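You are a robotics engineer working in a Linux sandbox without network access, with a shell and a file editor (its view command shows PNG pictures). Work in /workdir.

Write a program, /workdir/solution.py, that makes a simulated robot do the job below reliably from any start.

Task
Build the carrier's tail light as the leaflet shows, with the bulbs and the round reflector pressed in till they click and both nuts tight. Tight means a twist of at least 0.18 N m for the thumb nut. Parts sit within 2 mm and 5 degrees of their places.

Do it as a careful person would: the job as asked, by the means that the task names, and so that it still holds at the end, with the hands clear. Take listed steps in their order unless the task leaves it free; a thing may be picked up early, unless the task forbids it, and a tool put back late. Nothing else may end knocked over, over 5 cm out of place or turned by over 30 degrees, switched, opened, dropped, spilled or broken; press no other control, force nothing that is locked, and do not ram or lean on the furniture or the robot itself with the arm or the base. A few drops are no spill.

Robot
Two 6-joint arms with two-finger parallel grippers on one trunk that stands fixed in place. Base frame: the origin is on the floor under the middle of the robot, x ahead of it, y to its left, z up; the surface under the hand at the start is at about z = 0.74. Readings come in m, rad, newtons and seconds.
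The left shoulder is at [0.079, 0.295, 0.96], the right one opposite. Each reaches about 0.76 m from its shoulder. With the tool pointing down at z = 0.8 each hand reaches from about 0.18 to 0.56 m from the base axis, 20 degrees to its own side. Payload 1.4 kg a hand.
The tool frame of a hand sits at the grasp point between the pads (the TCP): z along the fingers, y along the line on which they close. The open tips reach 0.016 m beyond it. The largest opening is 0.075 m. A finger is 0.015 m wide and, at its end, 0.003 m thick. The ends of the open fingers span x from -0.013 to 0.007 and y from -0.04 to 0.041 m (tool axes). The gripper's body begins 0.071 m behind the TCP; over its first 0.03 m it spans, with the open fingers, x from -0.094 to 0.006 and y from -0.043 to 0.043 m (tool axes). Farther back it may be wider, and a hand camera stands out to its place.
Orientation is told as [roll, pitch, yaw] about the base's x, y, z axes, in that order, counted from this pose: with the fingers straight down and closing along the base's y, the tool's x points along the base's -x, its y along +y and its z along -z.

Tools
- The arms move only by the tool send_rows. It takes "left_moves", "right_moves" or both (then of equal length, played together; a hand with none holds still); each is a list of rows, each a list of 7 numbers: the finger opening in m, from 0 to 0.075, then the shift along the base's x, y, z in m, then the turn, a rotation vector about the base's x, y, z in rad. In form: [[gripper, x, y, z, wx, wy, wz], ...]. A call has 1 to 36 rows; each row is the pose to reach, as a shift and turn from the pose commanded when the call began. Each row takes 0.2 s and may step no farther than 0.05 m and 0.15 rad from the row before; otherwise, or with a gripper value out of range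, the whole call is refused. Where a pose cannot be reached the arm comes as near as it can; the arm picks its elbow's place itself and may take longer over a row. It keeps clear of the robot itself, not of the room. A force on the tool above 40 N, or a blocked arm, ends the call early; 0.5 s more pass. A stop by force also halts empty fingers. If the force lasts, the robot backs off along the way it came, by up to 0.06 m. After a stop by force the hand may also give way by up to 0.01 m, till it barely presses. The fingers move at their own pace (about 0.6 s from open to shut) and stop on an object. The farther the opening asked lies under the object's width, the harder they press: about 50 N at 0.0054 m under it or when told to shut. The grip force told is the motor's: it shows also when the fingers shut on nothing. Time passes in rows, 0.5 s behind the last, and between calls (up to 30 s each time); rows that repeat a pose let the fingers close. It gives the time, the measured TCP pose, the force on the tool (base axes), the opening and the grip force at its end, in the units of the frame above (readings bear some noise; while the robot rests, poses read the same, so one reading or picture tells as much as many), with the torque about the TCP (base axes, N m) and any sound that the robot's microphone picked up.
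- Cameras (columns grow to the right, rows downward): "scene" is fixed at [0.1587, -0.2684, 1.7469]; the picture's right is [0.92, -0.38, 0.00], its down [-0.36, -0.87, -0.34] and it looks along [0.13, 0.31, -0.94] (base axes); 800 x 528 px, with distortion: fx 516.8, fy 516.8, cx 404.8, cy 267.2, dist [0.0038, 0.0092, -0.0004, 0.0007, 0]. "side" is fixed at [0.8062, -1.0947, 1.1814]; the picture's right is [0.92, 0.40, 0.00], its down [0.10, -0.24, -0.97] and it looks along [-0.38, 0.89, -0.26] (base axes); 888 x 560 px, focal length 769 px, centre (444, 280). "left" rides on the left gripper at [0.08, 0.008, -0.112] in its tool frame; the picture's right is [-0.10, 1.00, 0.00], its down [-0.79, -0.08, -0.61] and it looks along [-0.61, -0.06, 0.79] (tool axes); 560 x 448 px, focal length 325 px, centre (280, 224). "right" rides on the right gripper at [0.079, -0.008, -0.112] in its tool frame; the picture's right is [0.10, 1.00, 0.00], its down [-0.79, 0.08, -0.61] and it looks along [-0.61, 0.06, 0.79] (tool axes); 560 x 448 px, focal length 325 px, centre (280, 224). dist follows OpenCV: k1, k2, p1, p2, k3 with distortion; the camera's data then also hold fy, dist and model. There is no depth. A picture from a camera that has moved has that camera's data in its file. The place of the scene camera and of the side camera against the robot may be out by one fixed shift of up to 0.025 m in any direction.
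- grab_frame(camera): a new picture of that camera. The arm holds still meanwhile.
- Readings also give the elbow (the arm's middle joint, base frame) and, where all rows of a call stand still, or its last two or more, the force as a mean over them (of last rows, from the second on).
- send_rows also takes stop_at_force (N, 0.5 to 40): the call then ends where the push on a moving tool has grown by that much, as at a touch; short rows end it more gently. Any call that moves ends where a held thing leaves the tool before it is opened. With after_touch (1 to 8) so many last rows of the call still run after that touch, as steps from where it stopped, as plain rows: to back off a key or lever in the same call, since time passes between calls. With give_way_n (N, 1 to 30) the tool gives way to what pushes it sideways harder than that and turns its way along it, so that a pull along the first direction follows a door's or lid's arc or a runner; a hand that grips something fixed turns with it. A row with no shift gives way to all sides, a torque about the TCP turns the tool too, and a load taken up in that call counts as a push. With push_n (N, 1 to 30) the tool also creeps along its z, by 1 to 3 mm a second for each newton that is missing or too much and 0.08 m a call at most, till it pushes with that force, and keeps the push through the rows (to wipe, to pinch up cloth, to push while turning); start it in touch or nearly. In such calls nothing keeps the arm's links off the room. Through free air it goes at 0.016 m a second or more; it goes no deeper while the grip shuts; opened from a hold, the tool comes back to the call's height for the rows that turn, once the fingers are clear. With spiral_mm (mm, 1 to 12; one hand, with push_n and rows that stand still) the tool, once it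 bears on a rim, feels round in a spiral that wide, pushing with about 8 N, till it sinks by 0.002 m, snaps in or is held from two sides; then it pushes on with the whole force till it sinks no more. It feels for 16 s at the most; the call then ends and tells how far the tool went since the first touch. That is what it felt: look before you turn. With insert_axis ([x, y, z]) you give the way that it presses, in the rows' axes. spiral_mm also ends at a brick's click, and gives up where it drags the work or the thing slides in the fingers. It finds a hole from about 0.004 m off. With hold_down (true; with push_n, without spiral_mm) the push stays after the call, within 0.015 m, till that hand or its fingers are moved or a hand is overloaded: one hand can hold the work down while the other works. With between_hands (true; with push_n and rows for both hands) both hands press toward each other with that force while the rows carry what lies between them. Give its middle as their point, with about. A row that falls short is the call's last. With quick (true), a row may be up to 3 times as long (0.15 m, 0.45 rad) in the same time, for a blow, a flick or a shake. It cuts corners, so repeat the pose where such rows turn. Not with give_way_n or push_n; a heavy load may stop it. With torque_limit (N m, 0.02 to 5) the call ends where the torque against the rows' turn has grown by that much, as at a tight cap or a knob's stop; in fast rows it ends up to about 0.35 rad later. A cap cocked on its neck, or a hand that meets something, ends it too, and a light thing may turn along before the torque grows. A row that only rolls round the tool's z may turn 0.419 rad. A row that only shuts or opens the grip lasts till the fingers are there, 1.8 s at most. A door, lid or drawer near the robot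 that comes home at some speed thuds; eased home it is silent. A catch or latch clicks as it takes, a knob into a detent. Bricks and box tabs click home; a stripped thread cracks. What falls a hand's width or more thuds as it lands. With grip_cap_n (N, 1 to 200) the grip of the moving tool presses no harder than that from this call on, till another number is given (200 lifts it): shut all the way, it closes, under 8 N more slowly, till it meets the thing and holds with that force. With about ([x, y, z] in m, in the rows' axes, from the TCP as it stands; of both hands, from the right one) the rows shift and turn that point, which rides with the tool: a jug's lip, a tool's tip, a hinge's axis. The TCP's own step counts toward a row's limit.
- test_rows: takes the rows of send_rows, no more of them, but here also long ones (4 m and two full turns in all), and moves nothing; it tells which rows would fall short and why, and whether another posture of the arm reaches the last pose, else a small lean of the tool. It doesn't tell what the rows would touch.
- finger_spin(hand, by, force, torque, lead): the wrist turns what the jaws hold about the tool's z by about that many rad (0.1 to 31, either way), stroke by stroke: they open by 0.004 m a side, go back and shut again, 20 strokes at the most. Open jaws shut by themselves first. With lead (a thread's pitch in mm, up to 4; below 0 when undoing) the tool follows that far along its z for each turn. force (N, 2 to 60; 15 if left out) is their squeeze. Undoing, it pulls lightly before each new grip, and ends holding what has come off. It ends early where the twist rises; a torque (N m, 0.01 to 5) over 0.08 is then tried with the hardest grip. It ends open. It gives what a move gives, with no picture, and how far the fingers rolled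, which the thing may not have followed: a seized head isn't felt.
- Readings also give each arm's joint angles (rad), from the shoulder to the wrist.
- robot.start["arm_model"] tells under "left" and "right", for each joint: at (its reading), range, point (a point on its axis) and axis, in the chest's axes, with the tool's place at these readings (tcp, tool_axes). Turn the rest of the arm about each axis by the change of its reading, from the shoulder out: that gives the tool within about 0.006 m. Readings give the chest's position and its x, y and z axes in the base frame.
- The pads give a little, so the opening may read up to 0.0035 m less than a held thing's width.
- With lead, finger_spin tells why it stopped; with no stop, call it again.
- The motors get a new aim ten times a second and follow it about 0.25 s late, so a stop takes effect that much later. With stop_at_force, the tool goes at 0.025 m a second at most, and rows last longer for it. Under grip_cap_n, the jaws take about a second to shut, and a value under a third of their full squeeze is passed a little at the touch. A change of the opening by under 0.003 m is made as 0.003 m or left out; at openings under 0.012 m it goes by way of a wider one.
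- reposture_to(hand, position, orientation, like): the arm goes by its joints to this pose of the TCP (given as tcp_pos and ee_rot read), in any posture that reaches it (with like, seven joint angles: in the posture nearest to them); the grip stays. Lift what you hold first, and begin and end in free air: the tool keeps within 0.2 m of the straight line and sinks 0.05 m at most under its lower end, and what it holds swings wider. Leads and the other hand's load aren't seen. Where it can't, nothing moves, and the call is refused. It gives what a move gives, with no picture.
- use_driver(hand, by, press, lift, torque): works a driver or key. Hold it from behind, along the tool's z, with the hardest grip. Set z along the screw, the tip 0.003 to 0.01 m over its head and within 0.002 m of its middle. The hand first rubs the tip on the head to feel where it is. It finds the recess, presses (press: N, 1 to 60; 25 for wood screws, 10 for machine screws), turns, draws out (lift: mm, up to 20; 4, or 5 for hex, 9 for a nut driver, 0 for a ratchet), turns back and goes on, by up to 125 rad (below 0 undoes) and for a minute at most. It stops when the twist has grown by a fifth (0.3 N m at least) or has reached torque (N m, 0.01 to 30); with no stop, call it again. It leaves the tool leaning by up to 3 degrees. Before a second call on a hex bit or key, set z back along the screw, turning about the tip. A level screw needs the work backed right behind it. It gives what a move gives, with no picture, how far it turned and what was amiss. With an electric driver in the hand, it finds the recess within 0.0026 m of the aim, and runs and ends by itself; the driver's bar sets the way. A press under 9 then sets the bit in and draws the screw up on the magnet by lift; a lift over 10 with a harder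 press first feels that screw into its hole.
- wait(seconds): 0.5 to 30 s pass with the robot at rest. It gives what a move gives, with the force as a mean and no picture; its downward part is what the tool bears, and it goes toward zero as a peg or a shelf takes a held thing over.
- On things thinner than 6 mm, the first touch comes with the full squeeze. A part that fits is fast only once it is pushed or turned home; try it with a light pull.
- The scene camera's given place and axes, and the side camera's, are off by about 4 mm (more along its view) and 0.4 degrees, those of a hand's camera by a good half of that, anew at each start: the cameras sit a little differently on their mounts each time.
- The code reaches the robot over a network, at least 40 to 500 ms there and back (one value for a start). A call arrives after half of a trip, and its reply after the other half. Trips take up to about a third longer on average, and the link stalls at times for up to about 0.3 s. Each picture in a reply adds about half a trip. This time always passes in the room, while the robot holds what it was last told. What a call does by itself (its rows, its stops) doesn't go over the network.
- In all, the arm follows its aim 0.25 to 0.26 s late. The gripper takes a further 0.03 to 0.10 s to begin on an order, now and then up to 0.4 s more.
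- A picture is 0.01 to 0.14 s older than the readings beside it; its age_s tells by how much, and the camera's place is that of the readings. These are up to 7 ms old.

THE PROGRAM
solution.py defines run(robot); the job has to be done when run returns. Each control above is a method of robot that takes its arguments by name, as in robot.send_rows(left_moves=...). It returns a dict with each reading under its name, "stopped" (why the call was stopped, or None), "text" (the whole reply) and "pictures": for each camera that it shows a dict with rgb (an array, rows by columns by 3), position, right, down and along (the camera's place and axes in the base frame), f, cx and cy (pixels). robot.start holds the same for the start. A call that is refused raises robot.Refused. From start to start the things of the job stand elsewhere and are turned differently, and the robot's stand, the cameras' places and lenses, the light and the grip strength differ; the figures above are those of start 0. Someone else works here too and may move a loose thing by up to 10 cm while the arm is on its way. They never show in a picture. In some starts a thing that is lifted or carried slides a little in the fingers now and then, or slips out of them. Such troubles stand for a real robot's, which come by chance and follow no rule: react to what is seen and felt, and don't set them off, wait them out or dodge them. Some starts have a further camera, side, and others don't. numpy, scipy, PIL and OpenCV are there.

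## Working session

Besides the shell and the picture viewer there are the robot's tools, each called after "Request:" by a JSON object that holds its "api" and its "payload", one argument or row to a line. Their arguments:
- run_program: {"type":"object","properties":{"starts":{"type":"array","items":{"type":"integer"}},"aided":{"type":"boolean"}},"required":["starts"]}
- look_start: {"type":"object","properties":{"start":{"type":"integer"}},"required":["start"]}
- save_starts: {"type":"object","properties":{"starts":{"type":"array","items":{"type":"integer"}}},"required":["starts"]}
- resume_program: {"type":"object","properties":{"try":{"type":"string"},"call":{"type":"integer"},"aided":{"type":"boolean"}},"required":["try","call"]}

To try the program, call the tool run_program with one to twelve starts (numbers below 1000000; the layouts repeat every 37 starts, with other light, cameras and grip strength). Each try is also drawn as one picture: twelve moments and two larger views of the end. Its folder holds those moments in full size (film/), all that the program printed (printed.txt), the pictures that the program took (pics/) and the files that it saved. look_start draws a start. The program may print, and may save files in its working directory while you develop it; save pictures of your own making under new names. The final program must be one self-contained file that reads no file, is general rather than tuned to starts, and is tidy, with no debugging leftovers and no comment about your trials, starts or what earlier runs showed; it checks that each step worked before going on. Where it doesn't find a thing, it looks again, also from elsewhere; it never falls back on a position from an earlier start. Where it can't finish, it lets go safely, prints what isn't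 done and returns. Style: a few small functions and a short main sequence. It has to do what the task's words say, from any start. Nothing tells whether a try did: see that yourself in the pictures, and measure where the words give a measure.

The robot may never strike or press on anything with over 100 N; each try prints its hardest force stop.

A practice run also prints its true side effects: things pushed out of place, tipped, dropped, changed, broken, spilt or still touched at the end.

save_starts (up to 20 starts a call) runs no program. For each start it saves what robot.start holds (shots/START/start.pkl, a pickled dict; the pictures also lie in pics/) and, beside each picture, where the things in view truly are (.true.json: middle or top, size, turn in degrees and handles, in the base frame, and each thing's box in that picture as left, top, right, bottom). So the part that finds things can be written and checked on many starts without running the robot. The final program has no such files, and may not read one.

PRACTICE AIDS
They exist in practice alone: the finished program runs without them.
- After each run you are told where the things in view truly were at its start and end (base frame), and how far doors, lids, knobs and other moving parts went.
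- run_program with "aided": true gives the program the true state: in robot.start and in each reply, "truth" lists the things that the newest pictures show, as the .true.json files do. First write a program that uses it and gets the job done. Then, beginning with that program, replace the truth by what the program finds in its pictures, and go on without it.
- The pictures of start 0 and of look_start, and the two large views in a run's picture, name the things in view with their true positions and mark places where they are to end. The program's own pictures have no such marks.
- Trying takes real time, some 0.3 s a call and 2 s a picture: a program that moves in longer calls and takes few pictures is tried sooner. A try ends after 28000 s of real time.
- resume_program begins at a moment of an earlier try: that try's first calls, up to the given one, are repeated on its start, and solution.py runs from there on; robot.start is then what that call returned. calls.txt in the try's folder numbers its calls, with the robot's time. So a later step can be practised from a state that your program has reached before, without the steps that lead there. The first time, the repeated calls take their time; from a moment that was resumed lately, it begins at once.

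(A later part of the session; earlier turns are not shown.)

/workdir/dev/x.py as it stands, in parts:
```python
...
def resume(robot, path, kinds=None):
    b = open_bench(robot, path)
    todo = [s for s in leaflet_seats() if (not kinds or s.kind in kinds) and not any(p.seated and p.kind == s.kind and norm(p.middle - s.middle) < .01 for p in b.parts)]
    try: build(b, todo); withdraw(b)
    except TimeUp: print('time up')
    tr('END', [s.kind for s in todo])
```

```bash
cd /workdir && ./snap.sh ctx12_a && cat dev/log.py && cat build.py && ls runs | tail -15 && ls runs/039_start85/ck | head -50
```

```text
import os, pickle, re, time, traceback, sys
np.set_printoptions(precision=1, suppress=True, linewidth=200)
os.makedirs('views', exist_ok=True); os.makedirs('ck', exist_ok=True)
TRACE = open('trace.txt', 'w', buffering=1)
CALLS = [0]; TRUTH = [None]; ORIGIN = [None]; LAGS = open('lags.txt', 'w', buffering=1)
def tr(*a): print(*a, file=TRACE)
def mm(v): return '[' + ' '.join('%.1f' % (1e3 * x) for x in v) + ']'
def ps(p): return '%s%s ax(%.1f %.1f)' % (p.kind, mm(p.pose[:3, 3]), *np.arcsin(p.axis[:2]) / DEG)
class Counted:
    def __init__(s, robot): s.r, s.start, s.Refused, s.bench = robot, robot.start, robot.Refused, None
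    def __getattr__(s, name):
        def call(**kw):
            reply = getattr(s.r, name)(**kw); CALLS[0] += 1
            if reply.get('truth'): TRUTH[0] = reply['truth']
            if name != 'grab_frame' and 'clock' in reply:
                h = kw.get('hand') or ('left' if 'left_moves' in kw else 'right' if 'right_moves' in kw else s.bench.arm.name if s.bench and s.bench.arm else 'right')
                rows = kw.get(h + '_moves', [])
                opts = {k: (v if isinstance(v, (str, bool)) else np.round(v, 2).tolist()) for k, v in kw.items() if not k.endswith('_moves')}
                extra = [l for l in reply['text'].split('\n') if not re.match(r'(clock|left_|right_|chest|truth|\w+ joints allow)', l)]
                tr(' #%d %.0fs %s %s n%d %s %s tcp%s F%s T%.2f w%.1f/%.0f' % (CALLS[0], reply['clock'], name[:6], h[0], len(rows), mm(rows[-1][1:4]) if rows else '', opts or '', mm(reply[h + '_tcp_pos']), np.array(reply[h + '_contact_force']), reply[h + '_ft_torque'][2], 1e3 * reply[h + '_grip_width'], reply[h + '_gripper_force']), re.sub(r'the force on the tool changed by as much as was asked; the commanded pose now lies[^|]*', 'TOUCH ', ' | '.join(extra))[:400])
            return reply
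        return call
_look = Arm.look
def look_logged(self, solids, held=None):
    prior = self.tool() @ self.camera()
    v = _look(self, solids, held)
    v.number = CALLS[0]
    pickle.dump(dict(png=cv2.imencode('.jpg', v.rgb, [1, 97])[1], open=cv2.imencode('.png', v.open)[1], f=v.f, centre=v.centre, pose=v.pose, tool=v.tool, located=v.located, arm=self.name, q=self.q, errors=self.errors, width=float(self.read('grip_width')), held=held and (held.kind, held.pose), prior=prior, clock=self.reply['clock'], truth=TRUTH[0], solids=solids,
        parts=[(p.kind, p.pose, p.colour, p.seated) for p in self.robot.bench.parts]), open('views/%d.pkl' % v.number, 'wb'))
    tr(' #%d look %s' % (v.number, self.name[0]), 'ok' if v.located else 'UNLOCATED', 'tool', mm(v.tool[:3, 3]), 'corr', mm((v.tool - prior @ inverse(self.camera()))[:3, 3]), 'n', len(getattr(v, 'found', ())), '%.2f' % (np.sum(getattr(v, 'found', 0)) / max(1, len(getattr(v, 'found', ())))))
    return v
Arm.look = look_logged
class Keep(pickle.Pickler):
    def persistent_id(s, o): return 'robot' if isinstance(o, Counted) else None
def checkpoint(bench, label='', **extra):
    Keep(open('ck/%d.pkl' % CALLS[0], 'wb')).dump((CALLS[0], plain(bench), dict(extra, origin=ORIGIN[0]))); tr('CHECKPOINT', CALLS[0], label, 'cpu %.0f' % time.process_time())
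def plain(b):
    P = lambda p: p and (p.kind, p.pose, p.colour, p.seated, p.mishaps)
    arms = [{k: v for k, v in vars(a).items() if k != 'robot'} for a in b.arms]
    for a in arms: a['reply'] = {k: v for k, v in a['reply'].items() if k != 'pictures'}
    return dict(arms=arms, arm=b.arm and b.arms.index(b.arm), held=P(b.held), parts=[P(p) for p in b.parts], room=b.room, grasp=b.grasp and (b.grasp.width, b.grasp.tool))
def open_bench(robot, resume=None):
    robot = Counted(robot)
    if not resume:
        ORIGIN[0] = next((np.array(t['centre']) * [1, 1, 0] - [.097, 0, 0] for t in robot.start.get('truth', []) if t['name'] == 'lens bezel'), np.zeros(3))
        robot.bench = Bench(robot); return robot.bench
    CALLS[0], d, extra = pickle.load(open(resume, 'rb'))
    b = robot.bench = Bench.__new__(Bench); b.robot = robot; b.arms = []
    for a in d['arms']:
        arm = Arm.__new__(Arm); vars(arm).update(a, robot=robot); b.arms.append(arm); arm.aim = a.get('aim', a['q'] + a.get('lag', 0))
    b.arm = None if d['arm'] is None else b.arms[d['arm']]
    b.held = d['held'] and Part(*d['held']); b.parts = [Part(*p) for p in d['parts']]; b.room = d['room']; b.grasp = d.get('grasp') and Plan(0, b.arm, None, *d['grasp'], None); b.snags = []; b.extra = extra; ORIGIN[0] = extra.get('origin', np.array([.373, .02, 0]))
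    return b
def true_near(b, point, kind=''):
    o = ORIGIN[0]
    T = [dict(t, at=np.array(t['centre']) - o) for t in TRUTH[0] or []]
    return ['%s%s t%d z%s' % (t['name'].split()[-1], mm(t['at']), t['tilt'], t['foot_top_z']) for t in T if norm(t['at'] - point) < .035 and t['name'].endswith(kind)]
_send = Arm.send
def send_logged(self, path, **o):
    q0, a0 = self.q, self.aim; r = _send(self, path, **o)
    print(CALLS[0], self.side, len(path), sys._getframe(1).f_code.co_name, sys._getframe(2).f_code.co_name, *np.r_[q0, a0, self.aim, self.q].round(5), file=LAGS); return r
Arm.send = send_logged
_watch = Bench.watch
def watch_logged(b, v):
    old = {p for p in b.parts if p.doubted}; _watch(b, v)
    for p in b.parts:
        if p.doubted and p not in old: tr('   DOUBT', p.kind, mm(p.middle), true_near(b, p.middle, p.kind))
Bench.watch = watch_logged
"""build.py [extra.py ...]: joins src/*.py (and extras, for practice runs) into solution.py"""
import sys,glob,re
files=sorted(glob.glob('/workdir/src/[a-z]_*.py'))+sys.argv[1:]
out=[re.sub(r'^from [a-z]_\w+ import \*\n+','',open(f).read(),flags=re.M).rstrip('\n') for f in files]
open('/workdir/solution.py','w').write('\n\n\n'.join(out)+'\n')
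036_start36
036_start6
036_start9
037_start31
038_start86
039_start74
039_start75
039_start76
039_start77
039_start78
039_start79
039_start81
039_start82
039_start84
039_start85
130.pkl
135.pkl
183.pkl
188.pkl
232.pkl
237.pkl
244.pkl
257.pkl
261.pkl
320.pkl
325.pkl
329.pkl
333.pkl
337.pkl
396.pkl
401.pkl
405.pkl
44.pkl
464.pkl
469.pkl
536.pkl
541.pkl
545.pkl
549.pkl
553.pkl
557.pkl
561.pkl
565.pkl
569.pkl
573.pkl
577.pkl
79.pkl
84.pkl
```

```bash
cd /workdir && cat src/e_arm.py src/f_bench.py
```

```text
from d_finding import *


# ------------------------------------------------------------------ one arm, calibrated as it goes

WIDE = 0.075
# How the true joint angles differ from their readings: joint, cause, expected size and its spread (mrad).
JOINT_ERRORS = [(1, 'zero', 3, 4), (2, 'zero', 1.5, 3), (3, 'zero', 0, 45), (4, 'zero', 0, 35), (5, 'zero', 0, 45),
                (1, 'load', 1.0, 0.3), (2, 'load', 1.4, 0.4), (3, 'load', 5.7, 1.5), (4, 'load', 0.6, 0.4),
                (3, 'slack', 2.3, 0.8), (4, 'slack', 2.8, 0.8), (3, 'angle', -0.8, 1), (4, 'angle', -2.3, 1),
                (0, 'way', -1.9, 0.5), (4, 'way', -1, 0.4), *((joint, 'here', 0, 1.2) for joint in range(6))]
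FIRST_DOUBT = np.diag(np.r_[18, 18, 6, 6, 8, 15, 2.5, 2.5, 3, 3, 3, 3, [error[3] for error in JOINT_ERRORS]] * MM) ** 2
JOINT_NOISE = np.array([0.9, 0.6, 0.6, 0.7, 0.7, 0.7]) * MM
FRICTION = np.array([3.0, 6.0, 6.0, 3.5, 2.5, 3.0]) * MM
STRETCH = np.array([0, 0.5, 1, 0.5, 0, 0])  # changes the reach alone
GIVE = np.array([12.5, 13.5, 14, 105, 101, 100]) * MM  # rad for each N m on a joint


class Trouble(Exception):
    """A step did not go as meant."""


class Arm:
    """Knows where its tool truly is. Its unknowns (the place of its shoulder, its camera's mount,
    the errors of its joints) are learnt from each picture of the board by a Kalman filter."""

    def __init__(self, robot, name):
        self.robot, self.name, self.side = robot, name, SIDES[name]
        self.base = np.eye(4)
        self.reply, self.opening = robot.start, WIDE
        self.mount = inverse(self.reading()) @ camera_pose(robot.start['pictures'][name])
        self.errors = np.r_[0, 0, 0, 0, -20, 0, np.zeros(6), [error[2] for error in JOINT_ERRORS]] * MM
        self.doubt = FIRST_DOUBT
        self.q = self.aim = joints(self.reading(), self.side)
        self.way, self.sounds = np.zeros(6), []

    def read(self, what):
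        return np.array(self.reply[f'{self.name}_{what}'])

    def reading(self):
        roll, pitch, yaw = self.read('ee_rot')
        return shift(self.read('tcp_pos')) @ turn(Z, yaw) @ turn(Y, pitch) @ turn(X, roll) @ DOWN

    def _causes(self, q):
        """How much each of the joint errors turns each joint."""
        poses = links(q, self.side)
        places, axes = poses[:6, :3, 3], np.einsum('kij,kj->ki', poses[:6, :3, :3], JOINT_AXES)
        masses = [(1, 1.0, places[1:3].mean(0)), (2, 0.8, places[2:4].mean(0)), (3, 0.4, places[4]),
                  (5, 0.8, carry(poses[6], np.array([-0.044, 0, -0.11]))[0])]
        load = sum(dot(np.cross(at - places, -9.8 * kg * Z), axes) * (np.arange(6) <= link) for link, kg, at in masses)
        causes = dict(zero=np.ones(6), here=np.ones(6), load=load, slack=np.tanh(10 * load), angle=q, way=self.way)
        return np.array([np.eye(6)[joint] * causes[cause][joint] for joint, cause, _, _ in JOINT_ERRORS]).T

    def _stand(self):
        shoulder = shift(SHOULDER * [1, self.side, 1])
        return nudge(self.base @ shoulder, self.errors[:6]) @ inverse(shoulder)

    def _fold(self, q):
        """A nearly straight arm falls short of its readings, the more the larger its wrist's errors are:
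        it reaches as far as with an elbow bend of hypot(bend, fold / bend)."""
        wrist, swing, roll = self.errors[14:17]
        return abs(1.8 * wrist * np.cos(q[..., 0]) + (1.1 * swing - 0.4 * roll) * np.sin(q[..., 0]))

    def _links(self, q=None):
        q = self.q if q is None else q
        bend = np.maximum(q[..., 2], 0.1)
        short = np.multiply.outer(np.hypot(bend, self._fold(q) / bend) - bend, STRETCH)
        return self._stand() @ links(q + short + self._causes(q.reshape(-1, 6)[-1]) @ self.errors[12:], self.side)

    def tool(self, q=None):
        """Where the tool truly is, now or at these joint readings."""
        return self._links(q)[6]

    def wrist(self, q):
        return self._stand() @ links(q + self._causes(self.q) @ self.errors[12:], self.side)[3]

    def camera(self):
        """The camera's pose in the tool's frame."""
        return nudge(self.mount, self.errors[6:12])

    def solve(self, tools):
        """The joint readings at which the tool has these poses; for many at once, to a degree or so."""
        true = joints(inverse(self._stand()) @ tools, self.side)
        q = true - self._causes(self.q) @ self.errors[12:]
        if q.ndim == 1:
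            q = true - self._causes(q) @ self.errors[12:]
        square, fold = q[..., 2] ** 2 / 2, self._fold(q)
        bend = np.sqrt(np.maximum(square + np.sqrt(np.maximum(square ** 2 - fold ** 2, 0)), fold))
        return q + np.multiply.outer(bend - q[..., 2], STRETCH)

    def freedom(self, q):
        """For rows of joint readings, how far (rad) they keep from the joints' ends, from full stretch and,
        by a like measure, from the robot's body."""
        bend = q[:, 2] - self._fold(q) / np.maximum(q[:, 2], 0.01)
        freedom = np.minimum(np.minimum(q - JOINT_MIN, JOINT_MAX - q).min(1), 0.15 * (bend - 0.14))
        freedom[freedom > 0] = np.minimum(freedom[freedom > 0], 8 * (body_gap(q[freedom > 0], self.side) - 5 * MM))
        return freedom

    def look(self, solids, held=None):
        """A picture with its camera's true pose; view.located tells whether the board confirmed it."""
        poses = self._links()
        tool, prior = poses[6], poses[6] @ self.camera()
        view = View(self.robot.grab_frame(camera=self.name)['pictures'][self.name], prior)
        width = self.read('grip_width')
        for points in (finger_points(width, 1), finger_points(width, -1), BODY_POINTS + 10 * MM * Z):
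            view.blot(view.open, carry(tool, points), 5)
        past_hand = view.open.copy()
        if held:
            view.blot(view.open, held.at(tool @ held.pose).lines(view.eye)[0], 5)

        def spins(axes, about):
            return np.c_[np.cross(axes, view.eye - about), axes].T

        by_joint = spins(np.einsum('kij,kj->ki', poses[:6, :3, :3], JOINT_AXES), poses[:6, :3, 3])
        by_mount = np.kron(np.eye(2), tool[:3, :3])
        effect = np.c_[np.eye(6)[:, :3], spins(np.eye(3), poses[0, :3, 3]), by_mount, by_joint @ self._causes(self.q)]
        noise = (by_joint * JOINT_NOISE ** 2) @ by_joint.T + doubt_of(0.3, 0.05)
        for known in (self.doubt, self.doubt + 0.15 * FIRST_DOUBT):
            doubt = effect @ known @ effect.T + noise
            spread = locate_camera(view, doubt, solids)
            view.located = spread is not None
            if view.located:
                gain = known @ effect.T @ inverse(doubt)
                self.errors = self.errors + gain @ between(prior, view.pose)
                self.doubt = known - gain @ (doubt - spread) @ gain.T
                break
        view.open, view.tool = past_hand, view.pose @ inverse(self.camera())
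        return view

    def note(self, reply):
        """Takes in the readings after a call."""
        self.reply, before = reply, self.q
        self.sounds += [line for line in reply['text'].splitlines() if 'heard' in line]
        self.q = joints(self.reading(), self.side)
        self.way = np.clip(self.way + (self.q - before) / (3 * MM), -1, 1)
        kept = np.r_[np.ones(len(self.errors) - 6), np.full(6, np.exp(-abs(self.q - before).max() / 0.3))]
        self.errors, self.doubt = kept * self.errors, np.outer(kept, kept) * self.doubt + (1 - kept ** 2) * FIRST_DOUBT
        stretch = np.diff(ramp(np.array([before[2], self.q[2]]), 0.95, 0.3))
        outward = 1.5 * MM * stretch * np.array([np.cos(self.q[0]), np.sin(self.q[0])])
        self.doubt[:2, :2] += np.outer(outward, outward)  # the readings of a stretched arm are less true
        return reply

    def send(self, path, **options):
        """Aims the joints at each row of path in turn."""
        aims = [self.aim]
        for q in path:
            step = between(*links(np.array([aims[-1], q]), self.side)[6])
            aims += [*np.linspace(aims[-1], q, int(max(norm(step[:3]) / 0.047, norm(step[3:]) / 0.14)) + 2)[1:]]
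        for first in range(0, len(aims) - 1, 36):
            now, *poses = links(np.array(aims[first:first + 37]), self.side)[6]
            rows = [[self.opening, *map(float, between(now, pose))] for pose in poses]
            reply = self.note(self.robot.send_rows(**{f'{self.name}_moves': rows}, **options))
            self.aim = aims[first + len(rows)]
            if reply['stopped'] or 'out of reach' in reply['text']:
                self.aim = self.q
                raise Trouble(reply['stopped'] or 'a pose was out of reach')

    def follow(self, stops, pace=1.0, lead=0.0):
        """Takes the joints through the stops, aiming a little ahead of them against friction."""
        stops = np.array([self.q, *stops])
        dense = np.vstack([np.linspace(a, b, 12, endpoint=False) for a, b in zip(stops, stops[1:])] + [stops[-1]])
        tools = links(dense, self.side)[6]
        steps = np.array([between(a, b) for a, b in zip(tools, tools[1:])])
        sizes = [norm(steps[:, :3]) / 0.04, norm(steps[:, 3:]) / 0.125, abs(np.diff(dense, axis=0)).max(1) / 0.14]
        sinking = -steps[:, 2] / 0.015 * (tools[1:, 2, 3] < 0.86)  # gently, in case something stands there
        rows = np.r_[0, np.cumsum(np.maximum(np.max(sizes, 0) / pace, sinking) + 1e-9)]
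        marks = np.linspace(0, rows[-1], int(rows[-1]) + 2)
        path = np.array([np.interp(marks, rows, joint) for joint in dense.T]).T
        ways = np.clip(self.way + np.diff(path, axis=0) * len(path) / (3 * MM), -1, 1)
        self.send(path[1:] + FRICTION * ways + lead)

    def fly(self, stops):
        """Follows the stops through free air and comes to rest, where the joints lie close to their aim."""
        self.follow(stops)
        for _ in range(4):
            before = self.q
            if abs(self.aim - before).max() > 0.025:
                self.note(self.robot.wait(seconds=0.5))
            if abs(self.q - before).max() < 0.004:
                break
        held_up = (self.tool() - self.tool(self.aim))[2, 3] > 12 * MM
        self.aim = self.q + np.clip(self.aim - self.q, -1.5 * FRICTION, 1.5 * FRICTION)
        if held_up:
            self.slide(20 * MM * Z, 0.3)
            raise Trouble('the hand met something on its way')

    def slide(self, step, pace=0.12):
        """Shifts the tool slowly in a straight line."""
        lead = np.clip(self.aim - self.q - FRICTION * self.way, -1.5 * FRICTION, 1.5 * FRICTION)
        self.follow([self.solve(shift(step * part) @ self.tool()) for part in (0.5, 1)], pace, lead)

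    def _levers(self, points):
        """How points of the hand shift as each joint turns."""
        poses = self._links()
        axes = np.einsum('kij,kj->ki', poses[:6, :3, :3], JOINT_AXES)
        return np.cross(axes[:, None], carry(poses[6], points) - poses[:6, None, :3, 3])

    def height(self, points, targets):
        return (carry(self.tool(), points) - targets)[:, 2].mean()

    def centre(self, points, targets):
        """Brings points of the hand right over their targets, by the wrist alone, which has the least friction."""
        for _ in range(6):
            miss = (targets - carry(self.tool(), points))[:, :2]
            there = norm(miss).max() < 0.5 * MM + 0.03 * max(self.height(points, targets) - 6 * MM, 0)
            if there or abs(self.aim - self.q)[3:].max() > 0.05:  # or held back
                break
            step = np.r_[0, 0, 0, np.linalg.lstsq(self._levers(points)[3:, :, :2].reshape(3, -1).T, miss.ravel())[0]]
            slack = np.sign(step) * np.maximum(FRICTION - np.sign(step) * (self.aim - self.q), 0)
            self.send([self.aim + (abs(step) > MM) * (0.7 * slack + np.clip(0.9 * step, -0.04, 0.04))])

    def approach(self, points, targets):
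        """Lowers points of the hand to their targets in short steps, centring them after each.
        Gives the height at which they stay over the targets."""
        stalls = 0
        for steps_left in range(10, -1, -1):
            self.centre(points, targets)
            height = self.height(points, targets)
            if -3 * MM < height < 1.5 * MM or stalls > 1 or not steps_left:
                return height
            shares = np.ceil(height / (12 * MM)) if height > 0 else 3  # turning back, the arm overshoots
            self.slide((0.5 * MM - height) / shares * Z)
            stalls += 0 < height - MM < self.height(points, targets)

    def press(self, tool, point, force):
        """Lets a point of the hand push down with this force, without drifting from that pose."""
        aim = self.solve(tool) - GIVE * self._levers(point)[:, 0, 2] * force
        self.send([*np.linspace(self.aim, aim, int(abs(aim - self.aim).max() / 0.025) + 2)[1:], aim])

    def relax(self):
        """Stops pushing on what the hand touches."""
        self.send([self.q + np.clip(self.aim - self.q, -FRICTION / 2, FRICTION / 2)])

    def grip(self, opening, **options):
        self.opening = float(np.clip(opening, 0, WIDE))
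        self.send([self.aim] * 2, **options)
        return float(self.read('grip_width'))
from e_arm import *


# ------------------------------------------------------------------ the bench: what stands where, and moving about it

SURE = {'lens': 0.45, 'reflector': 0.45, 'nut': 0.27, 'bulb': 0.36, 'cup': 0.25, 'bezel': 0.33}


class Bench:
    def __init__(self, robot):
        self.robot = robot
        self.arms = [Arm(robot, name) for name in SIDES]
        self.arm = self.held = self.grasp = None
        self.parts, self.room, self.snags = [], list(FURNITURE), []

    def start(self):
        """Clears the fixed camera's view and finds the board and the leaflet in it."""
        for arm in self.arms:
            arm.fly([self.home(arm)])
        scene = self.robot.grab_frame(camera='scene')['pictures']['scene']
        base = find_board(scene)
        for arm in self.arms:
            arm.base = base
        view = View(scene, base @ camera_pose(scene))
        locate_camera(view, doubt_of(5, 0.5), FIXTURE_SOLIDS)
        leaflet = find_flat('leaflet', [view], np.arange(0.12, 0.34, 0.004), np.arange(-0.16, 0.16, 0.004), 0.746,
                            np.arange(-24, 25, 1.5))
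        self.room += [leaflet.solid(), [*base[:2, 3], *TRUNK_CORNER[:2], np.arctan2(*base[1::-1, 0]), 0, TRUNK_CORNER[2], 0]]
        self.parts = [Part('bezel', shift(BEZEL_REST))]

    def home(self, arm):
        return joints(shift([0.26, 0.47 * arm.side, 0.99]) @ turn(Z, 0.5 * arm.side) @ DOWN, arm.side)

    def loose(self):
        return [part for part in self.parts if not part.seated]

    def solids(self, without=None):
        return np.array([*FIXTURE_SOLIDS, *(part.solid() for part in self.parts if part is not without)])

    def clearance(self, tools, balls, without=None):
        """For each tool pose, the least distance (up to 25 mm) from the balls that ride with it to anything else."""
        if len(tools) > 1000:
            return np.concatenate([self.clearance(half, balls, without) for half in np.array_split(tools, 2)])
        points = carry(tools, balls[:, :3])
        gaps = np.full(points.shape[:-1], 0.025, np.float32)
        x, y, z = np.moveaxis(points, -1, 0).astype(np.float32, order='C')
        radii = np.broadcast_to(balls[:, 3].astype(np.float32), x.shape)
        for solid in np.array([*self.room, *self.solids(without)], np.float32):
            reach, top = norm(solid[2:4]) + solid[5] + 0.025, solid[6] + solid[2] * solid[7] + 0.025
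            near = (z - radii < top) & (np.maximum(abs(x - solid[0]), abs(y - solid[1])) - radii < reach)
            gaps[near] = np.minimum(gaps[near], distance(points[near], solid[None])[:, 0] - radii[near])
        return gaps.min(-1)

    def holding(self):
        """The held part where it now is."""
        return self.held.at(self.arm.tool() @ self.held.pose)

    def use(self, arm):
        """Makes this the arm at work, once the other is out of its way."""
        if self.arm not in (arm, None):
            self.travel(self.arm.tool(self.home(self.arm)))
        self.arm = arm

    def travel(self, goal):
        """Takes the tool to goal through free air, over whatever is in the way."""
        arm, here, options = self.arm, self.arm.tool(), []
        balls = np.vstack([hand_balls(arm.read('grip_width'))] + [part.balls() for part in [self.held] if part])
        ends = np.minimum(self.clearance(np.array([here, goal]), balls) - MM, 22 * MM)

        def detour(tool, height, out):
            outward = unit((tool[:3, 3] - carry(arm.base, SHOULDER * [1, arm.side, 1])[0]) * [1, 1, 0])
            rise = max(height - tool[2, 3], 0)
            tools = shift(rise * Z + np.outer(out - rise * np.array([0, 0.3, -0.3, 0.6, -0.6, 1, 1.5]), outward)) @ tool
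            usable = (arm.freedom(arm.solve(tools)) > 0) & (self.clearance(tools, balls) >= ends.min())
            return [tools[usable.argmax()]] if (rise or out) and usable.any() else []

        for out, height in itertools.product((0, 0.05, 0.1), (0, 0.84, 0.87, 0.91, 0.96, 1.02)):
            stops = [arm.solve(tool) for tool in (*detour(here, height, out), *detour(goal, height, out), goal)]
            path = np.vstack([np.linspace(a, b, 20) for a, b in zip([arm.q, *stops], stops)])
            tools = arm.tool(path)
            gaps = np.minimum(body_gap(path, arm.side), self.clearance(arm.wrist(path), WRIST_MOTOR))
            points = carry(tools, balls[::9, :3])
            away = norm(points[:, None] - points[[0, -1]]).max(2)
            need = (ends + (22 * MM - ends) * ramp(away, 0.03, 0.1)).min(1)
            spare = min((self.clearance(tools, balls) - need).min(), 0.3 * (gaps.min() - min(*gaps[[0, -1]], 9 * MM) + MM))
            options.append((spare, stops))
            if spare >= 0:
                break
        arm.fly(max(options, key=lambda option: option[0])[1])

    def look(self):
        """A view from the hand at work; a second one, after a pause, if the board's edges don't fit the first."""
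        solids = self.solids()
        solids[len(FIXTURE_SOLIDS):, 5:7] += [[0 if part.seated else 4 * MM] for part in self.parts]
        view = self.arm.look(solids, self.held)
        if not view.located and len(view.found) > 60:
            self.arm.note(self.robot.wait(seconds=1))
            view = self.arm.look(solids, self.held)
        if view.located:
            self.watch(view)
        return view

    def watch(self, view):
        """Notes for each loose part whose place is in plain view whether it is still there."""
        steps = np.arange(-3, 4, 1.5) * MM
        for part in self.loose():
            lines, solids = part.lines(view.eye), self.solids(part)
            if self.held:
                solids = np.vstack([solids, self.holding().solid()])
            if len(shown(lines, view, solids)[0]) > min(0.8 * len(lines[0]), 150):
                part.doubted = likeness(part, [view], grid(steps, steps, 0), solids, 2)[0].max() < 0.33

    def look_at(self, point, away, arms=None, unlike=None):
        """A view of the point from about that far, as steep as an arm can get it, or from another side
        than the view unlike."""
        leans = itertools.product(np.arange(-180, 180, 15), (-30, -15, 0, 15, 30, 45), (-20, 0, 20))
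        attitudes = np.array([turn(Z, a * DEG) @ turn(Y, -b * DEG) @ turn(X, c * DEG) @ DOWN for a, b, c in leans])
        balls, options = np.vstack([hand_balls(WIDE), hand_balls(0)[:18]]), []
        for arm, extra in itertools.product(arms or self.arms, (0, 0.04, 0.1)):
            aim = carry(arm.camera(), (away + extra) * Z - 0.75 * (away + extra - 0.2) * Y)[0]
            tools = shift(point) @ attitudes @ shift(-aim)
            q, sight = arm.solve(tools), unit((tools @ arm.camera())[:, :3, 3] - point)
            cost = angle(sight, Z) + 0.2 * abs(q - arm.q).max(1) + 0.1 * abs(q[:, 5]) + 0.25 * (arm is not self.arm)
            cost += 0.5 * ramp(q[:, 2], 0.9, 0.4)
            if unlike:
                cost += 3 * np.maximum(0.55 - angle(sight, unit(unlike.eye - point)), 0)
            usable = np.flatnonzero(arm.freedom(q) > 0.045)
            usable = usable[self.clearance(tools[usable], balls) > 20 * MM]
            options += [(cost[k] + 8 * extra, arm, tools[k]) for k in usable]
        if not options:
            return None
        _, arm, tool = min(options, key=lambda option: option[0])
        self.use(arm)
        self.travel(tool)
        if arm.opening < WIDE:
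            arm.grip(WIDE)
        return self.look()

    def survey(self, aside=0.0):
        """Views of the whole bench, each place in two or more."""
        views = []
        for arm in self.arms:
            places = [(-0.06, 0.1), (-0.18, 0.1), (-0.18, 0.31), (-0.06, 0.33), (0.06, 0.31), (0.18, 0.29),
                      (0.18, 0.1), (0.06, 0.1), (-0.06, 0.1)]
            views += [self.look_at(np.array([x + aside, (y - aside) * arm.side, BOARD]), 0.33, [arm]) for x, y in places][1:]
        return [view for view in views if view and view.located]

    def places(self):
        """Where on the board and the table round it a loose part may lie."""
        places = grid(np.arange(-0.25, 0.32, 0.003), np.arange(-0.44, 0.44, 0.003), 0)
        places[:, 2] = ground(places)
        for solid in np.array([*self.room, *self.solids()])[:, None]:
            places = places[distance(places + 0.012 * Z, solid)[:, 0] > MM]
        return places

    def examine(self, part):
        """Whether two close views show the part about there. If so, its pose is put right."""
        views = []
        for point in part.marks + part.middle - part.pose[:3, 3]:
            first = self.look_at(point, 0.2)
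            views += filter(None, [first, first and self.look_at(point, 0.2, [self.arm], first)])
        score, seen = identify(part, views, self.solids(part))
        if score > SURE[part.kind]:
            part.pose = seen.pose
        return score > SURE[part.kind]

    def confirm(self, part):
        """Whether the part is about where it was thought to be. If not, it is forgotten and looked for."""
        if self.examine(part):
            part.doubted = False
            return True
        self.parts.remove(part)
        self.find_missing(part.middle)
        return False

    def missing(self, kind, colour):
        return max(KIT[kind, colour][0] - sum((part.kind, part.colour) == (kind, colour) for part in self.parts), 0)

    def take_stock(self, views, places):
        """Adds to the known parts those missing ones that the views show, after a closer look where in doubt."""
        for sort in filter(lambda sort: self.missing(*sort), KIT):
            for score, part in search(*sort, places, views, self.parts, 3 * self.missing(*sort) + 4):
                if self.missing(*sort) and (score > SURE[part.kind] + 0.1 or self.examine(part)) and apart(part, self.parts):
                    self.parts.append(part)

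    def find_missing(self, near=None):
        """Looks for the parts whose places aren't known: round a place, if one is given, and then all over."""
        if near is not None:
            views = [self.look_at(np.r_[near[:2], BOARD] + 0.06 * aside, 0.3) for aside in (X, Y, -X, -Y)]
            places = self.places()
            self.take_stock(list(filter(None, views)), places[norm((places - near)[:, :2]) < 0.15])
        for aside in (0, 0.035):
            if any(self.missing(*sort) for sort in KIT):
                self.take_stock(self.survey(aside), self.places())
```

```bash
cd /workdir && cat > dev/res.py <<'E'
LIMIT = 1500
def run(robot):
    resume(robot, '/workdir/runs/039_start85/ck/257.pkl', ['cup'])
E
./py build.py dev/log.py dev/x.py dev/res.py && ./py -c "import solution" ; grep -n "CHECKPOINT 257" -A8 runs/039_start85/trace.txt | cut -c1-200; cat src/g_planning.py
```

```text
330:CHECKPOINT 257 cup1 cpu 38
331- #258 319s send_r l n14 [30.3 124.7 -44.7]  tcp[630.4 318.0 863.2] F[0.4 0.  0.1] T-0.04 w74.9/0 
332- #259 look l ok tool [153.5 346.5 870.0] corr [0.0 -0.3 -0.2] n 53 0.78
333- #260 322s send_r l n11 [-6.0 -85.8 -4.7]  tcp[626.3 233.5 859.5] F[ 9.3 -0.4  1.1] T-0.15 w74.9/0 
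334- #261 look l ok tool [150.5 262.3 867.2] corr [-0.2 0.5 -0.3] n 20 0.84
335-   examined cup chrome [277.4 301.6 751.5] tilt 0 belief 0.37 moved 0.8 ['cup[278.0 302.0 751.0] t0 z[0.74, 0.762]']
336-PLAN cup[277.4 301.6 740.5] ax(-0.2 0.1) chrome -> cup[277.4 301.6 740.5] ax(-0.2 0.1) left cost inf lean 180 width 37 tool z [-0.0, 0.0, 1.0]
337-PRINT trying again: the cup is out of reach
338-CHECKPOINT 261 cup1 cpu 43
from f_bench import *


# ------------------------------------------------------------------ choosing how to hold a part, and with which arm

# Where the fingers take each kind: the height along its axis and its width there.
WAISTS = {'cup': (18.5, 36.6), 'bulb': (27.5, 18.6), 'lens': (38, 45.4), 'nut': (14.5, 24.4), 'reflector': (13.5, 40),
          'bezel': (5, 58)}
# The tilts (degrees) at which a part falls back upright when let go, and those at which it stays lying.
SET_DOWN = {'cup': ((0, 7.5, 15), (72,)), 'bulb': ((0, 5, 10), (90,)), 'lens': ((0, 7.5, 15), (93,)),
            'nut': ((0, 7.5, 15), (90,)), 'reflector': ((0,), (25,)), 'bezel': ((0,), ())}
# How far over its seat a part is clear of all that it goes over or into, where it meets the close fit,
# and where it rests until it is pressed or screwed home (mm).
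ENTRIES = {'cup': (12, 11.4, 0), 'bulb': (22, 11.4, 1), 'lens': (29, 6, 0), 'bezel': (46, 45, 0), 'nut': (12, 12, 6),
           'reflector': (12, 8, 1)}
# Where on the pads a part may be held (x and z in mm), and the cost of being so near their edges.
PAD_SPOTS = (-1, 7.5, 0.03), (-1, 10, 0.18), (-1, 12.5, 0.33), (3.5, 13, 2), (-2.5, 13, 2)
HOVER, GAP = 30 * MM, 2.5 * MM


@dataclass
class Holds:
    """The ways to hold one kind of part: its pose in the hand, the width between the fingers, the hand's
    lean against its axis, and a cost for being less firm."""
    poses: np.ndarray
    widths: np.ndarray
    leans: np.ndarray
    costs: np.ndarray


@lru_cache
def holds(kind):
    waist, width = np.array(WAISTS[kind]) * MM
    grips = [(shift(-waist * Z), width, range(-180, 180, 5), 0)]
    if kind == 'bezel':  # across it, or by a web between two of its holes
        grips = [(turn(Z, np.pi / 2) @ shift([0, along, -waist]), width, range(-30, 31, 5), 15 * abs(along))
                 for along in np.arange(-3, 4) * 0.028]
        grips += [(shift([0, web, -6 * MM]), 11 * MM, range(-45, 46, 5), 1 + 15 * abs(web))
                  for web in (SOCKETS[1:] + SOCKETS[:-1]) / 2]
    if kind in ('bulb', 'nut'):  # by its ends
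        length = SHAPES[kind].height
        grips += [(turn(X, cant * DEG) @ shift(-length / 2 * Z), length, range(0, 180, 10), 1) for cant in (-90, 90)]
    if kind == 'nut':  # upside down, or aslant across its head
        grips += [(shift(-10.5 * MM * Z), width, range(120, 241, 5), 0)]
        grips += [(turn(X, cant * DEG) @ shift(-waist * Z), 26.6 * MM, range(-50, 51, 5), 4) for cant in (-30, 30)]
    rows = [(shift(np.array([x, 0, z]) * MM) @ DOWN @ turn(Y, lean * DEG) @ grip, width, lean * DEG, cost + extra)
            for grip, width, leans, cost in grips for lean in leans for x, z, extra in PAD_SPOTS]
    return Holds(*map(np.array, zip(*rows)))


def stances(poses, hold, spins):
    """The poses of the tool at so many spins round the part, with the part so in the hand."""
    return poses[..., None, :, :] @ turn(Z, np.arange(spins) * 2 * np.pi / spins) @ inverse(hold)[..., None, :, :]


def room_at(bench, tools, width, part):
    """The room that the hand has at these poses, when it is just open."""
    balls = hand_balls(width + 2 * GAP)
    balls[:, 3] += 0.03 * norm(balls[:, :3] - 16 * MM * Z)
    return bench.clearance(tools, balls, part)


def hover_height(kind, over_seat):
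    return (ENTRIES[kind][0] * over_seat + 14) * MM


def efforts(bench, part, tools, widths, rise=HOVER):
    """How awkward each of the tool poses is for each arm; infinite where it can't be had."""
    costs, downward = np.full((2, *tools.shape[:-2]), np.inf), tools[..., 2, 2] < -0.45
    for side, arm in enumerate(bench.arms):
        q, above = arm.solve(tools[downward]), arm.solve(shift(rise * Z) @ tools[downward])
        slack, bend = np.minimum(arm.freedom(q), arm.freedom(above)), np.minimum(q[:, 2], above[:, 2])
        slack[slack > 0] = np.minimum(slack[slack > 0], 12 * bench.clearance(arm.wrist(q[slack > 0]), WRIST_MOTOR))
        cost = 0.3 * ramp(slack, 0.15, 0.02) + 3 * ramp(slack, 0.07, 0) + 1.5 * ramp(bend, 0.9, 0.2) ** 2
        costs[side, downward] = np.where(slack > 0, cost + 0.05 * abs(q[:, 5]) + 0.2 * q[:, 4] ** 2, np.inf)
    for width in set(widths):
        usable = np.isfinite(costs).any(0) & (widths == width)[:, None]
        room = room_at(bench, tools[usable], width, part)
        cramped = ramp(room, 8 * MM, 0) ** 2 + 8 * ramp(room, 1.5 * MM, -2 * MM) ** 2 + 8 * ramp(room, -2 * MM, -7 * MM)
        costs[:, usable] += np.where(room > -(2 + 1.5 * min(part.mishaps, 3)) * MM, cramped, np.inf)
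    for snag in bench.snags:
        costs += 3 * (norm(tools[..., :3, 3] - snag[:3, 3]) < 0.05) * ramp(dot(tools[..., :3, 0], snag[:3, 0]), 0.8, 0.95)
    return costs


def spins_of(part):
    return 2 if part.kind == 'bezel' else 36


def free_spots(bench, part, count=5):
    """Roomy, level places on the board, well apart."""
    long, spots = part.kind == 'bezel', []
    places = grid(np.arange(-0.16, 0.115, 0.01), np.arange(-0.3, 0.301, 0.01), BOARD)
    places = places[abs(places[:, 1]) < BOARD_Y - 0.19 * long]
    spine = places[:, None] + np.outer(np.linspace(-0.16, 0.16, 9) if long else 0, Y) + 0.5 * MM * Z
    room = distance(spine, np.array([*bench.room[1:], *bench.solids(part)[1:]])).min((1, 2))
    need = Bezel.width / 2 if long else max(part.shape.radius, 0.018)
    merit = np.where(room > need + 6 * MM, np.minimum(room, 0.06) - 0.03 * norm(places[:, :2]), 0)
    while len(spots) < count and merit.max() > 0:
        spots.append(places[merit.argmax()])
        merit[norm(places - spots[-1]) < 0.09] = 0
    return spots


def lay_downs(part, spot):
    """The poses in which the part may be let go at the spot, by tilt and heading."""
    headings = [0] if part.kind == 'bezel' else np.arange(0, 360, 20) * DEG
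    return np.array([[resting(part.kind, spot, tilt * DEG, heading).pose for heading in headings]
                     for tilt in sum(SET_DOWN[part.kind], ())])


def stopovers(bench, part):
    """Where the part may be set down to be taken anew. For each way of lying there: the poses that lead
    to it, the cost of putting it in each with each arm and hold, and that of taking it again."""
    ways, righting = holds(part.kind), SET_DOWN[part.kind][0]
    for spot in free_spots(bench, part):
        poses = lay_downs(part, spot)
        costs = efforts(bench, part, stances(poses[:, :, None], ways.poses, 2), ways.widths).min(-1)
        upright = costs[:, :len(righting)] + np.array(righting)[:, None, None] / 12
        yield np.concatenate(poses[:len(righting)]), np.concatenate(upright.swapaxes(0, 1), 1), costs[:, 0].min(1)
        for k, heading in itertools.product(range(len(righting), len(poses)), range(poses.shape[1])):
            yield poses[k, [heading]], costs[:, k, [heading]], costs[:, k, heading]


@dataclass
class Plan:
    cost: float
    arm: Arm
    hold: np.ndarray
    width: float
    tool: np.ndarray
    goal: Part


def picking(bench, part):
    """For each arm and hold, the cost of taking the part and the best pose of the tool for it."""
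    ways = holds(part.kind)
    tools = stances(part.pose, ways.poses, spins_of(part))
    costs = efforts(bench, part, tools, ways.widths)
    return costs.min(-1) + ways.costs, tools[np.arange(len(tools)), costs.argmin(-1)]


def in_the_way(bench, part):
    """A loose part that makes this one much harder to take, or None."""
    others = [other for other in bench.loose() if other is not part and other.kind != 'bezel']
    rest, hemmed_in = copy(bench), picking(bench, part)[0].min()
    for other in sorted(others, key=lambda other: norm(other.middle - part.middle))[:3 * (hemmed_in > 4)]:
        rest.parts = [kept for kept in rest.parts if kept is not other]
        if picking(rest, part)[0].min() < hemmed_in - 3:
            return other


def seating(bench, part, seat):
    """For each arm and hold, the cost of putting the part into the seat."""
    ways = holds(part.kind)
    tools = stances(seat.pose, ways.poses, spins_of(part))
    costs = efforts(bench, part, tools, ways.widths, hover_height(part.kind, True)).min(-1)
    square = ways.leans ** 2 * {'nut': 20, 'bulb': 6}.get(part.kind, 3)
    return costs + square + 2 * seat.mishaps + np.where(ways.widths == ways.widths[0], 0, np.inf)


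def plan(bench, part, seats):
    """How to take the part to one of the seats or, if that is awkward, to a place from where it goes
    better. With no seats: how to take it out of the way."""
    ways, (taking, tools) = holds(part.kind), picking(bench, part)
    onward, goals = np.full(taking.shape, np.inf), np.full(taking.shape, part)
    for seat in seats:
        costs = seating(bench, part, seat)
        goals[costs < onward], onward = seat, np.minimum(costs, onward)
    stops = list(stopovers(bench, part)) if (taking + onward).min() > 2.5 else []
    for poses, putting, retaking in stops * 3:
        by_stop = putting.min(1) + 1.5 + (retaking + ways.costs + (onward if seats else 0)).min()
        for side, k in np.argwhere(by_stop < onward):
            onward[side, k], goals[side, k] = by_stop[side, k], part.at(poses[putting[side, :, k].argmin()])
    side, k = np.unravel_index((taking + onward).argmin(), onward.shape)
    return Plan((taking + onward)[side, k], bench.arms[side], ways.poses[k], ways.widths[k], tools[side, k], goals[side, k])
```

Request:
{"api": "resume_program", "payload": {
  "try": "039_start85",
  "call": 257,
  "aided": true
}}

```text
start 85: the program ran to its end; ended at 464 s after 112 calls; force stops 0; side effects: none; picture: runs/040_start85/film.png
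truly, at the start (base frame, m): reflector cup middle [0.58, 0.233, 0.76], turned 157.0 degrees; orange lens middle [0.399, 0.201, 0.773], turned 73.0 degrees; reflector cup middle [0.664, 0.262, 0.751], turned -178.0 degrees; red lens middle [0.297, 0.014, 0.773], turned 170.0 degrees; reflector cup middle [0.491, 0.272, 0.76], turned -90.0 degrees; red lens middle [0.335, -0.371, 0.77], turned -179.0 degrees; reflector cup middle [0.332, -0.058, 0.76], turned 113.0 degrees; white lens middle [0.323, -0.18, 0.773], turned 137.0 degrees; reflector cup middle [0.392, 0.291, 0.76], turned 54.0 degrees; red lens middle [0.319, 0.284, 0.773], turned 22.0 degrees; lens bezel middle [0.57, -0.03, 0.763], turned -90.0 degrees; push-fit bulb middle [0.658, -0.32, 0.749], turned -5.0 degrees; push-fit bulb middle [0.606, -0.319, 0.758], turned -174.0 degrees; push-fit bulb middle [0.5, -0.34, 0.767], turned -90.0 degrees; push-fit bulb middle [0.47, -0.304, 0.758], turned 63.0 degrees; push-fit bulb middle [0.329, -0.284, 0.758], turned 122.0 degrees
truly, at the end (base frame, m): reflector cup middle [0.473, -0.03, 0.78], turned 116.0 degrees; orange lens middle [0.399, 0.201, 0.773], turned 73.0 degrees; reflector cup middle [0.473, -0.086, 0.78], turned 78.0 degrees; red lens middle [0.297, 0.014, 0.773], turned 170.0 degrees; reflector cup middle [0.472, 0.027, 0.78], turned -120.0 degrees; red lens middle [0.335, -0.371, 0.77], turned -179.0 degrees; reflector cup middle [0.472, -0.142, 0.78], turned 133.0 degrees; white lens middle [0.323, -0.18, 0.773], turned 137.0 degrees; reflector cup middle [0.473, 0.082, 0.78], turned 142.0 degrees; red lens middle [0.319, 0.284, 0.773], turned 22.0 degrees; lens bezel middle [0.57, -0.03, 0.763], turned -90.0 degrees; push-fit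 bulb middle [0.658, -0.32, 0.749], turned -5.0 degrees; push-fit bulb middle [0.605, -0.317, 0.758], turned 102.0 degrees; push-fit bulb middle [0.5, -0.34, 0.767], turned -90.0 degrees; push-fit bulb middle [0.472, -0.304, 0.759], turned -1.0 degrees; push-fit bulb middle [0.329, -0.282, 0.759], turned 66.0 degrees
```

```bash
cd /workdir && cut -c1-220 runs/040_start85/trace.txt | head -70
```

```text
CHECKPOINT 257 cup1 cpu 1
 #258 317s send_r l n2 [0.0 0.0 0.0]  tcp[601.7 194.9 907.6] F[-0.3  0.   0. ] T-0.01 w0.0/31 
 #259 325s send_r l n36 [161.2 75.1 -62.0]  tcp[761.8 269.7 845.2] F[-10.7   0.7   1.5] T-0.05 w0.0/31 
 #260 327s send_r l n5 [0.2 -0.7 -74.9]  tcp[762.7 269.3 771.3] F[-4.   0.1  1.1] T-0.03 w0.0/30 
 #261 328s wait l n0  {'seconds': 0.5} tcp[763.0 269.2 772.0] F[-3.  -0.2  0.7] T-0.02 w0.0/30 
 #262 look l UNLOCATED tool [280.6 298.0 785.1] corr [0.0 0.0 0.0] n 0 0.00
 #263 329s send_r l n1 [-1.6 2.3 -2.6]  tcp[763.1 271.8 772.3] F[-0.4  0.5  1.7] T0.05 w0.0/31 
 #264 330s send_r l n2 [3.5 1.8 -5.7]  tcp[763.7 272.6 762.3] F[-6.4 -0.2  2.5] T0.00 w0.0/30 
 #265 331s send_r l n1 [-1.1 -0.8 -1.3]  tcp[764.8 272.0 764.2] F[ 1.1 -0.1  0.2] T0.02 w0.0/30 
 #266 332s send_r l n1 [-2.2 -0.3 -2.8]  tcp[762.0 271.7 760.5] F[-1.8  0.2  0.9] T0.07 w0.0/30 
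 #267 333s send_r l n2 [3.3 -0.0 -1.9]  tcp[764.6 271.4 759.0] F[-2.9  0.   1.3] T0.02 w0.0/30 
 #268 333s send_r l n1 [-1.9 0.7 -2.6]  tcp[764.1 271.8 757.2] F[-2.8 -0.2  1.2] T0.02 w0.0/31 
 #269 334s send_r l n1 [-1.4 0.0 -1.9]  tcp[762.9 271.5 755.3] F[-4.3  0.6  1.5] T0.00 w0.0/31 
   approached [294.0 301.8 760.0] miss [0.3 -0.1 0.8]
 #270 341s send_r l n33 [-61.0 -0.8 1.2]  tcp[698.6 270.6 746.0] F[ 0.9 -0.1  0.3] T-0.08 w0.0/31 
 #271 343s send_r l n3 [-0.0 -0.0 30.3]  tcp[700.0 272.6 779.1] F[-3.9 -0.6  0.4] T0.07 w0.0/30 
FIND [237.9 301.8 750.9]
 #272 345s send_r l n8 [-70.8 -33.0 56.5]  tcp[628.4 239.1 832.5] F[-0.5  0.8 -1.2] T0.04 w0.0/31 
 #273 346s send_r l n2 [0.0 0.0 0.0]  tcp[628.7 239.2 834.8] F[ 1.   0.6 -0.9] T-0.01 w74.9/0 
 #274 look l UNLOCATED tool [152.0 266.6 843.4] corr [0.0 0.0 0.0] n 31 0.33
 #275 348s send_r l n4 [-37.4 67.8 38.2]  tcp[591.1 305.5 872.1] F[-9.8  0.8 -2.3] T0.02 w74.9/0 
 #276 look l ok tool [116.3 333.6 878.0] corr [0.1 0.4 0.1] n 28 0.88
 #277 352s send_r l n16 [-8.6 -11.3 29.9]  tcp[582.9 294.3 903.3] F[-3.7 -1.4  0.1] T0.04 w74.9/0 
 #278 look l ok tool [106.9 326.6 910.8] corr [0.4 -0.6 -0.6] n 86 0.98
 #279 354s send_r l n3 [63.3 -60.2 -2.2]  tcp[645.2 235.6 906.0] F[-9.3 -0.9 -0.3] T-0.09 w74.9/0 
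 #280 look l ok tool [168.1 267.9 913.9] corr [-0.2 -0.5 -0.5] n 48 1.00
FOUND cup[246.4 302.6 756.8] missing []
CHECKPOINT 280 cup1 cpu 3
 #281 359s send_r l n15 [-13.8 28.2 -100.7]  tcp[634.4 263.8 808.8] F[ 4.5 -0.1  1.9] T-0.04 w74.9/0 
 #282 360s wait l n0  {'seconds': 0.5} tcp[634.3 264.0 808.6] F[0.8 0.3 0.4] T0.03 w74.9/0 
 #283 look l ok tool [158.5 294.2 816.3] corr [-0.1 0.6 -0.1] n 23 0.79
 #284 362s send_r l n9 [-36.1 57.3 63.5]  tcp[598.4 320.0 865.0] F[ 7.8 -0.6  0.2] T0.04 w74.9/0 
 #285 look l ok tool [122.1 347.9 872.1] corr [-0.1 -1.0 -0.4] n 70 0.77
   examined cup chrome [245.9 302.6 757.5] tilt 76 belief 0.45 moved 0.8 ['cup[247.0 303.0 757.0] t73 z[0.731, 0.783]']
PLAN cup[256.3 300.0 754.9] ax(-70.5 13.7) chrome -> cup[-130.0 -60.0 749.0] ax(0.0 0.0) left cost 8.9 lean 25 width 37 tool z [0.74, -0.26, -0.62]
 #286 369s send_r l n2 [0.0 0.0 0.0]  tcp[597.0 320.6 864.2] F[ 1.4  0.4 -0.3] T0.03 w40.3/0 
 #287 372s send_r l n13 [118.2 -42.8 -83.6]  tcp[712.8 279.3 784.4] F[-5.9  0.2  1.1] T-0.06 w40.3/0 
 #288 look l UNLOCATED tool [232.7 308.0 793.7] corr [0.0 0.0 0.0] n 19 0.05
   hover belief cup 0.29 [245.6 302.9 758.0]
 #289 373s send_r l n1 [-0.3 -1.5 0.3]  tcp[713.7 277.8 785.3] F[-2.9  0.8  0.3] T-0.01 w40.3/0 
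 #290 374s send_r l n1 [-1.4 -0.5 -0.9]  tcp[713.9 276.6 784.9] F[-14.7  -0.9   1.8] T-0.02 w40.3/0 
 #291 375s send_r l n1 [-1.2 1.3 -1.3]  tcp[713.6 277.9 785.1] F[-11.7  -1.1   1.8] T-0.01 w40.3/0 
 #292 376s send_r l n3 [1.7 1.0 -8.5]  tcp[714.5 278.3 778.9] F[ 0.1 -0.2  1.3] T-0.02 w40.3/0 
 #293 377s send_r l n1 [-1.8 -0.2 -1.2]  tcp[712.8 277.8 776.0] F[-3.8  0.4  0.5] T0.03 w40.3/0 
 #294 378s send_r l n3 [1.4 0.3 -9.6]  tcp[714.8 277.7 767.8] F[ 8.5  0.2 -2.3] T-0.02 w40.3/0 
 #295 379s send_r l n1 [-3.0 -0.1 -2.1]  tcp[711.9 276.5 763.5] F[13.6  1.1 -2.6] T-0.05 w40.3/0 
 #296 380s send_r l n1 [1.0 1.2 0.4]  tcp[712.1 279.3 762.7] F[-3.3  0.   0.8] T-0.04 w40.3/0 
 #297 381s send_r l n1 [0.6 -1.8 1.0]  tcp[713.2 277.8 763.6] F[11.3  0.  -2.3] T0.02 w40.3/0 
 #298 382s send_r l n1 [-0.6 -0.2 -0.3]  tcp[712.2 277.9 762.3] F[-2.5 -0.1 -0.7] T0.01 w40.3/0 
 #299 383s send_r l n2 [2.0 0.3 -6.4]  tcp[713.8 276.6 759.9] F[4.  0.6 0.4] T-0.06 w40.3/0 
 #300 383s send_r l n1 [-2.6 1.2 -2.2]  tcp[713.5 280.0 759.0] F[13.2  0.4 -2.3] T0.04 w40.3/0 
 #301 384s send_r l n1 [-0.8 -1.9 0.0]  tcp[712.6 277.9 757.7] F[10.4  0.3 -2.6] T0.04 w40.3/0 
 #302 385s send_r l n1 [2.8 0.1 -0.2]  tcp[713.7 277.2 756.9] F[-2.   0.4  1.2] T-0.03 w40.3/0 
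 #303 386s send_r l n1 [-1.4 -0.0 -1.0]  tcp[712.7 276.8 754.8] F[-15.3  -0.8   2.8] T0.01 w40.3/0 
   approached [241.2 303.5 756.3] miss [0.1 -0.1 0.5]
 #304 387s send_r l n2 [0.0 0.0 0.0] {'grip_cap_n': 45} tcp[713.1 278.1 755.8] F[ 8.3 -0.2 -0.5] T0.02 w36.1/42 
 #305 389s send_r l n3 [1.5 0.5 35.8]  tcp[711.9 278.1 782.4] F[ 1.2  0.6 -1.8] T-0.01 w36.1/43 
 #306 look l UNLOCATED tool [231.7 307.0 791.7] corr [0.0 0.0 0.0] n 19 0.06
   in hand cup[-7.5 -0.1 25.5] ax(24.6 0.1) moved [-0.2 -0.0 0.5] belief 0.49  mid [245.0 302.9 784.3] tilt 75 ['cup[247.0 303.0 783.0] t73 z[0.757, 0.809]']
 #307 396s send_r l n34 [-362.3 -354.3 -3.9]  tcp[350.5 -78.5 786.0] F[ 0.4 -0.7  1.3] T0.00 w36.1/42 
 #308 look l ok tool [-132.5 -57.8 789.1] corr [-0.5 0.2 -0.0] n 52 0.88
   in hand cup[-8.2 -0.1 28.0] ax(22.9 -0.0) moved [-0.9 -0.0 2.3] belief 0.68  mid [-128.9 -57.1 771.2] tilt 1 ['cup[-129.0 -57.0 771.0] t2 z[0.759, 0.783]']
 #309 397s send_r l n1 [-1.1 -3.5 -1.6]  tcp[349.3 -80.7 784.4] F[-1.1  3.3  1.2] T0.03 w36.1/42 
 #310 398s send_r l n2 [-1.4 2.0 -9.9]  tcp[348.5 -80.5 776.7] F[ 2.  -3.6  0. ] T-0.03 w36.1/42 
 #311 399s send_r l n1 [0.9 -0.5 0.6]  tcp[349.4 -80.1 776.1] F[0.7 0.3 2. ] T0.01 w36.1/43 
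 #312 400s send_r l n1 [0.3 -0.6 0.1]  tcp[349.0 -80.4 775.8] F[-0.6  3.2  0.7] T0.00 w36.1/42 
 #313 401s send_r l n1 [0.4 -0.4 0.2]  tcp[349.1 -80.4 776.0] F[-1.7  1.6  2. ] T-0.03 w36.1/42 
 #314 402s send_r l n1 [0.3 -0.4 0.2]  tcp[349.7 -80.6 776.2] F[ 1.5 -2.7  1.8] T0.00 w36.1/42 
   approached [-130.0 -60.0 753.0] miss [-0.0 0.0 -2.3]
 #315 402s send_r l n1 [-0.8 1.4 -7.4]  tcp[349.5 -80.6 775.6] F[-0.5  2.1  3.4] T0.02 w36.1/43 
```

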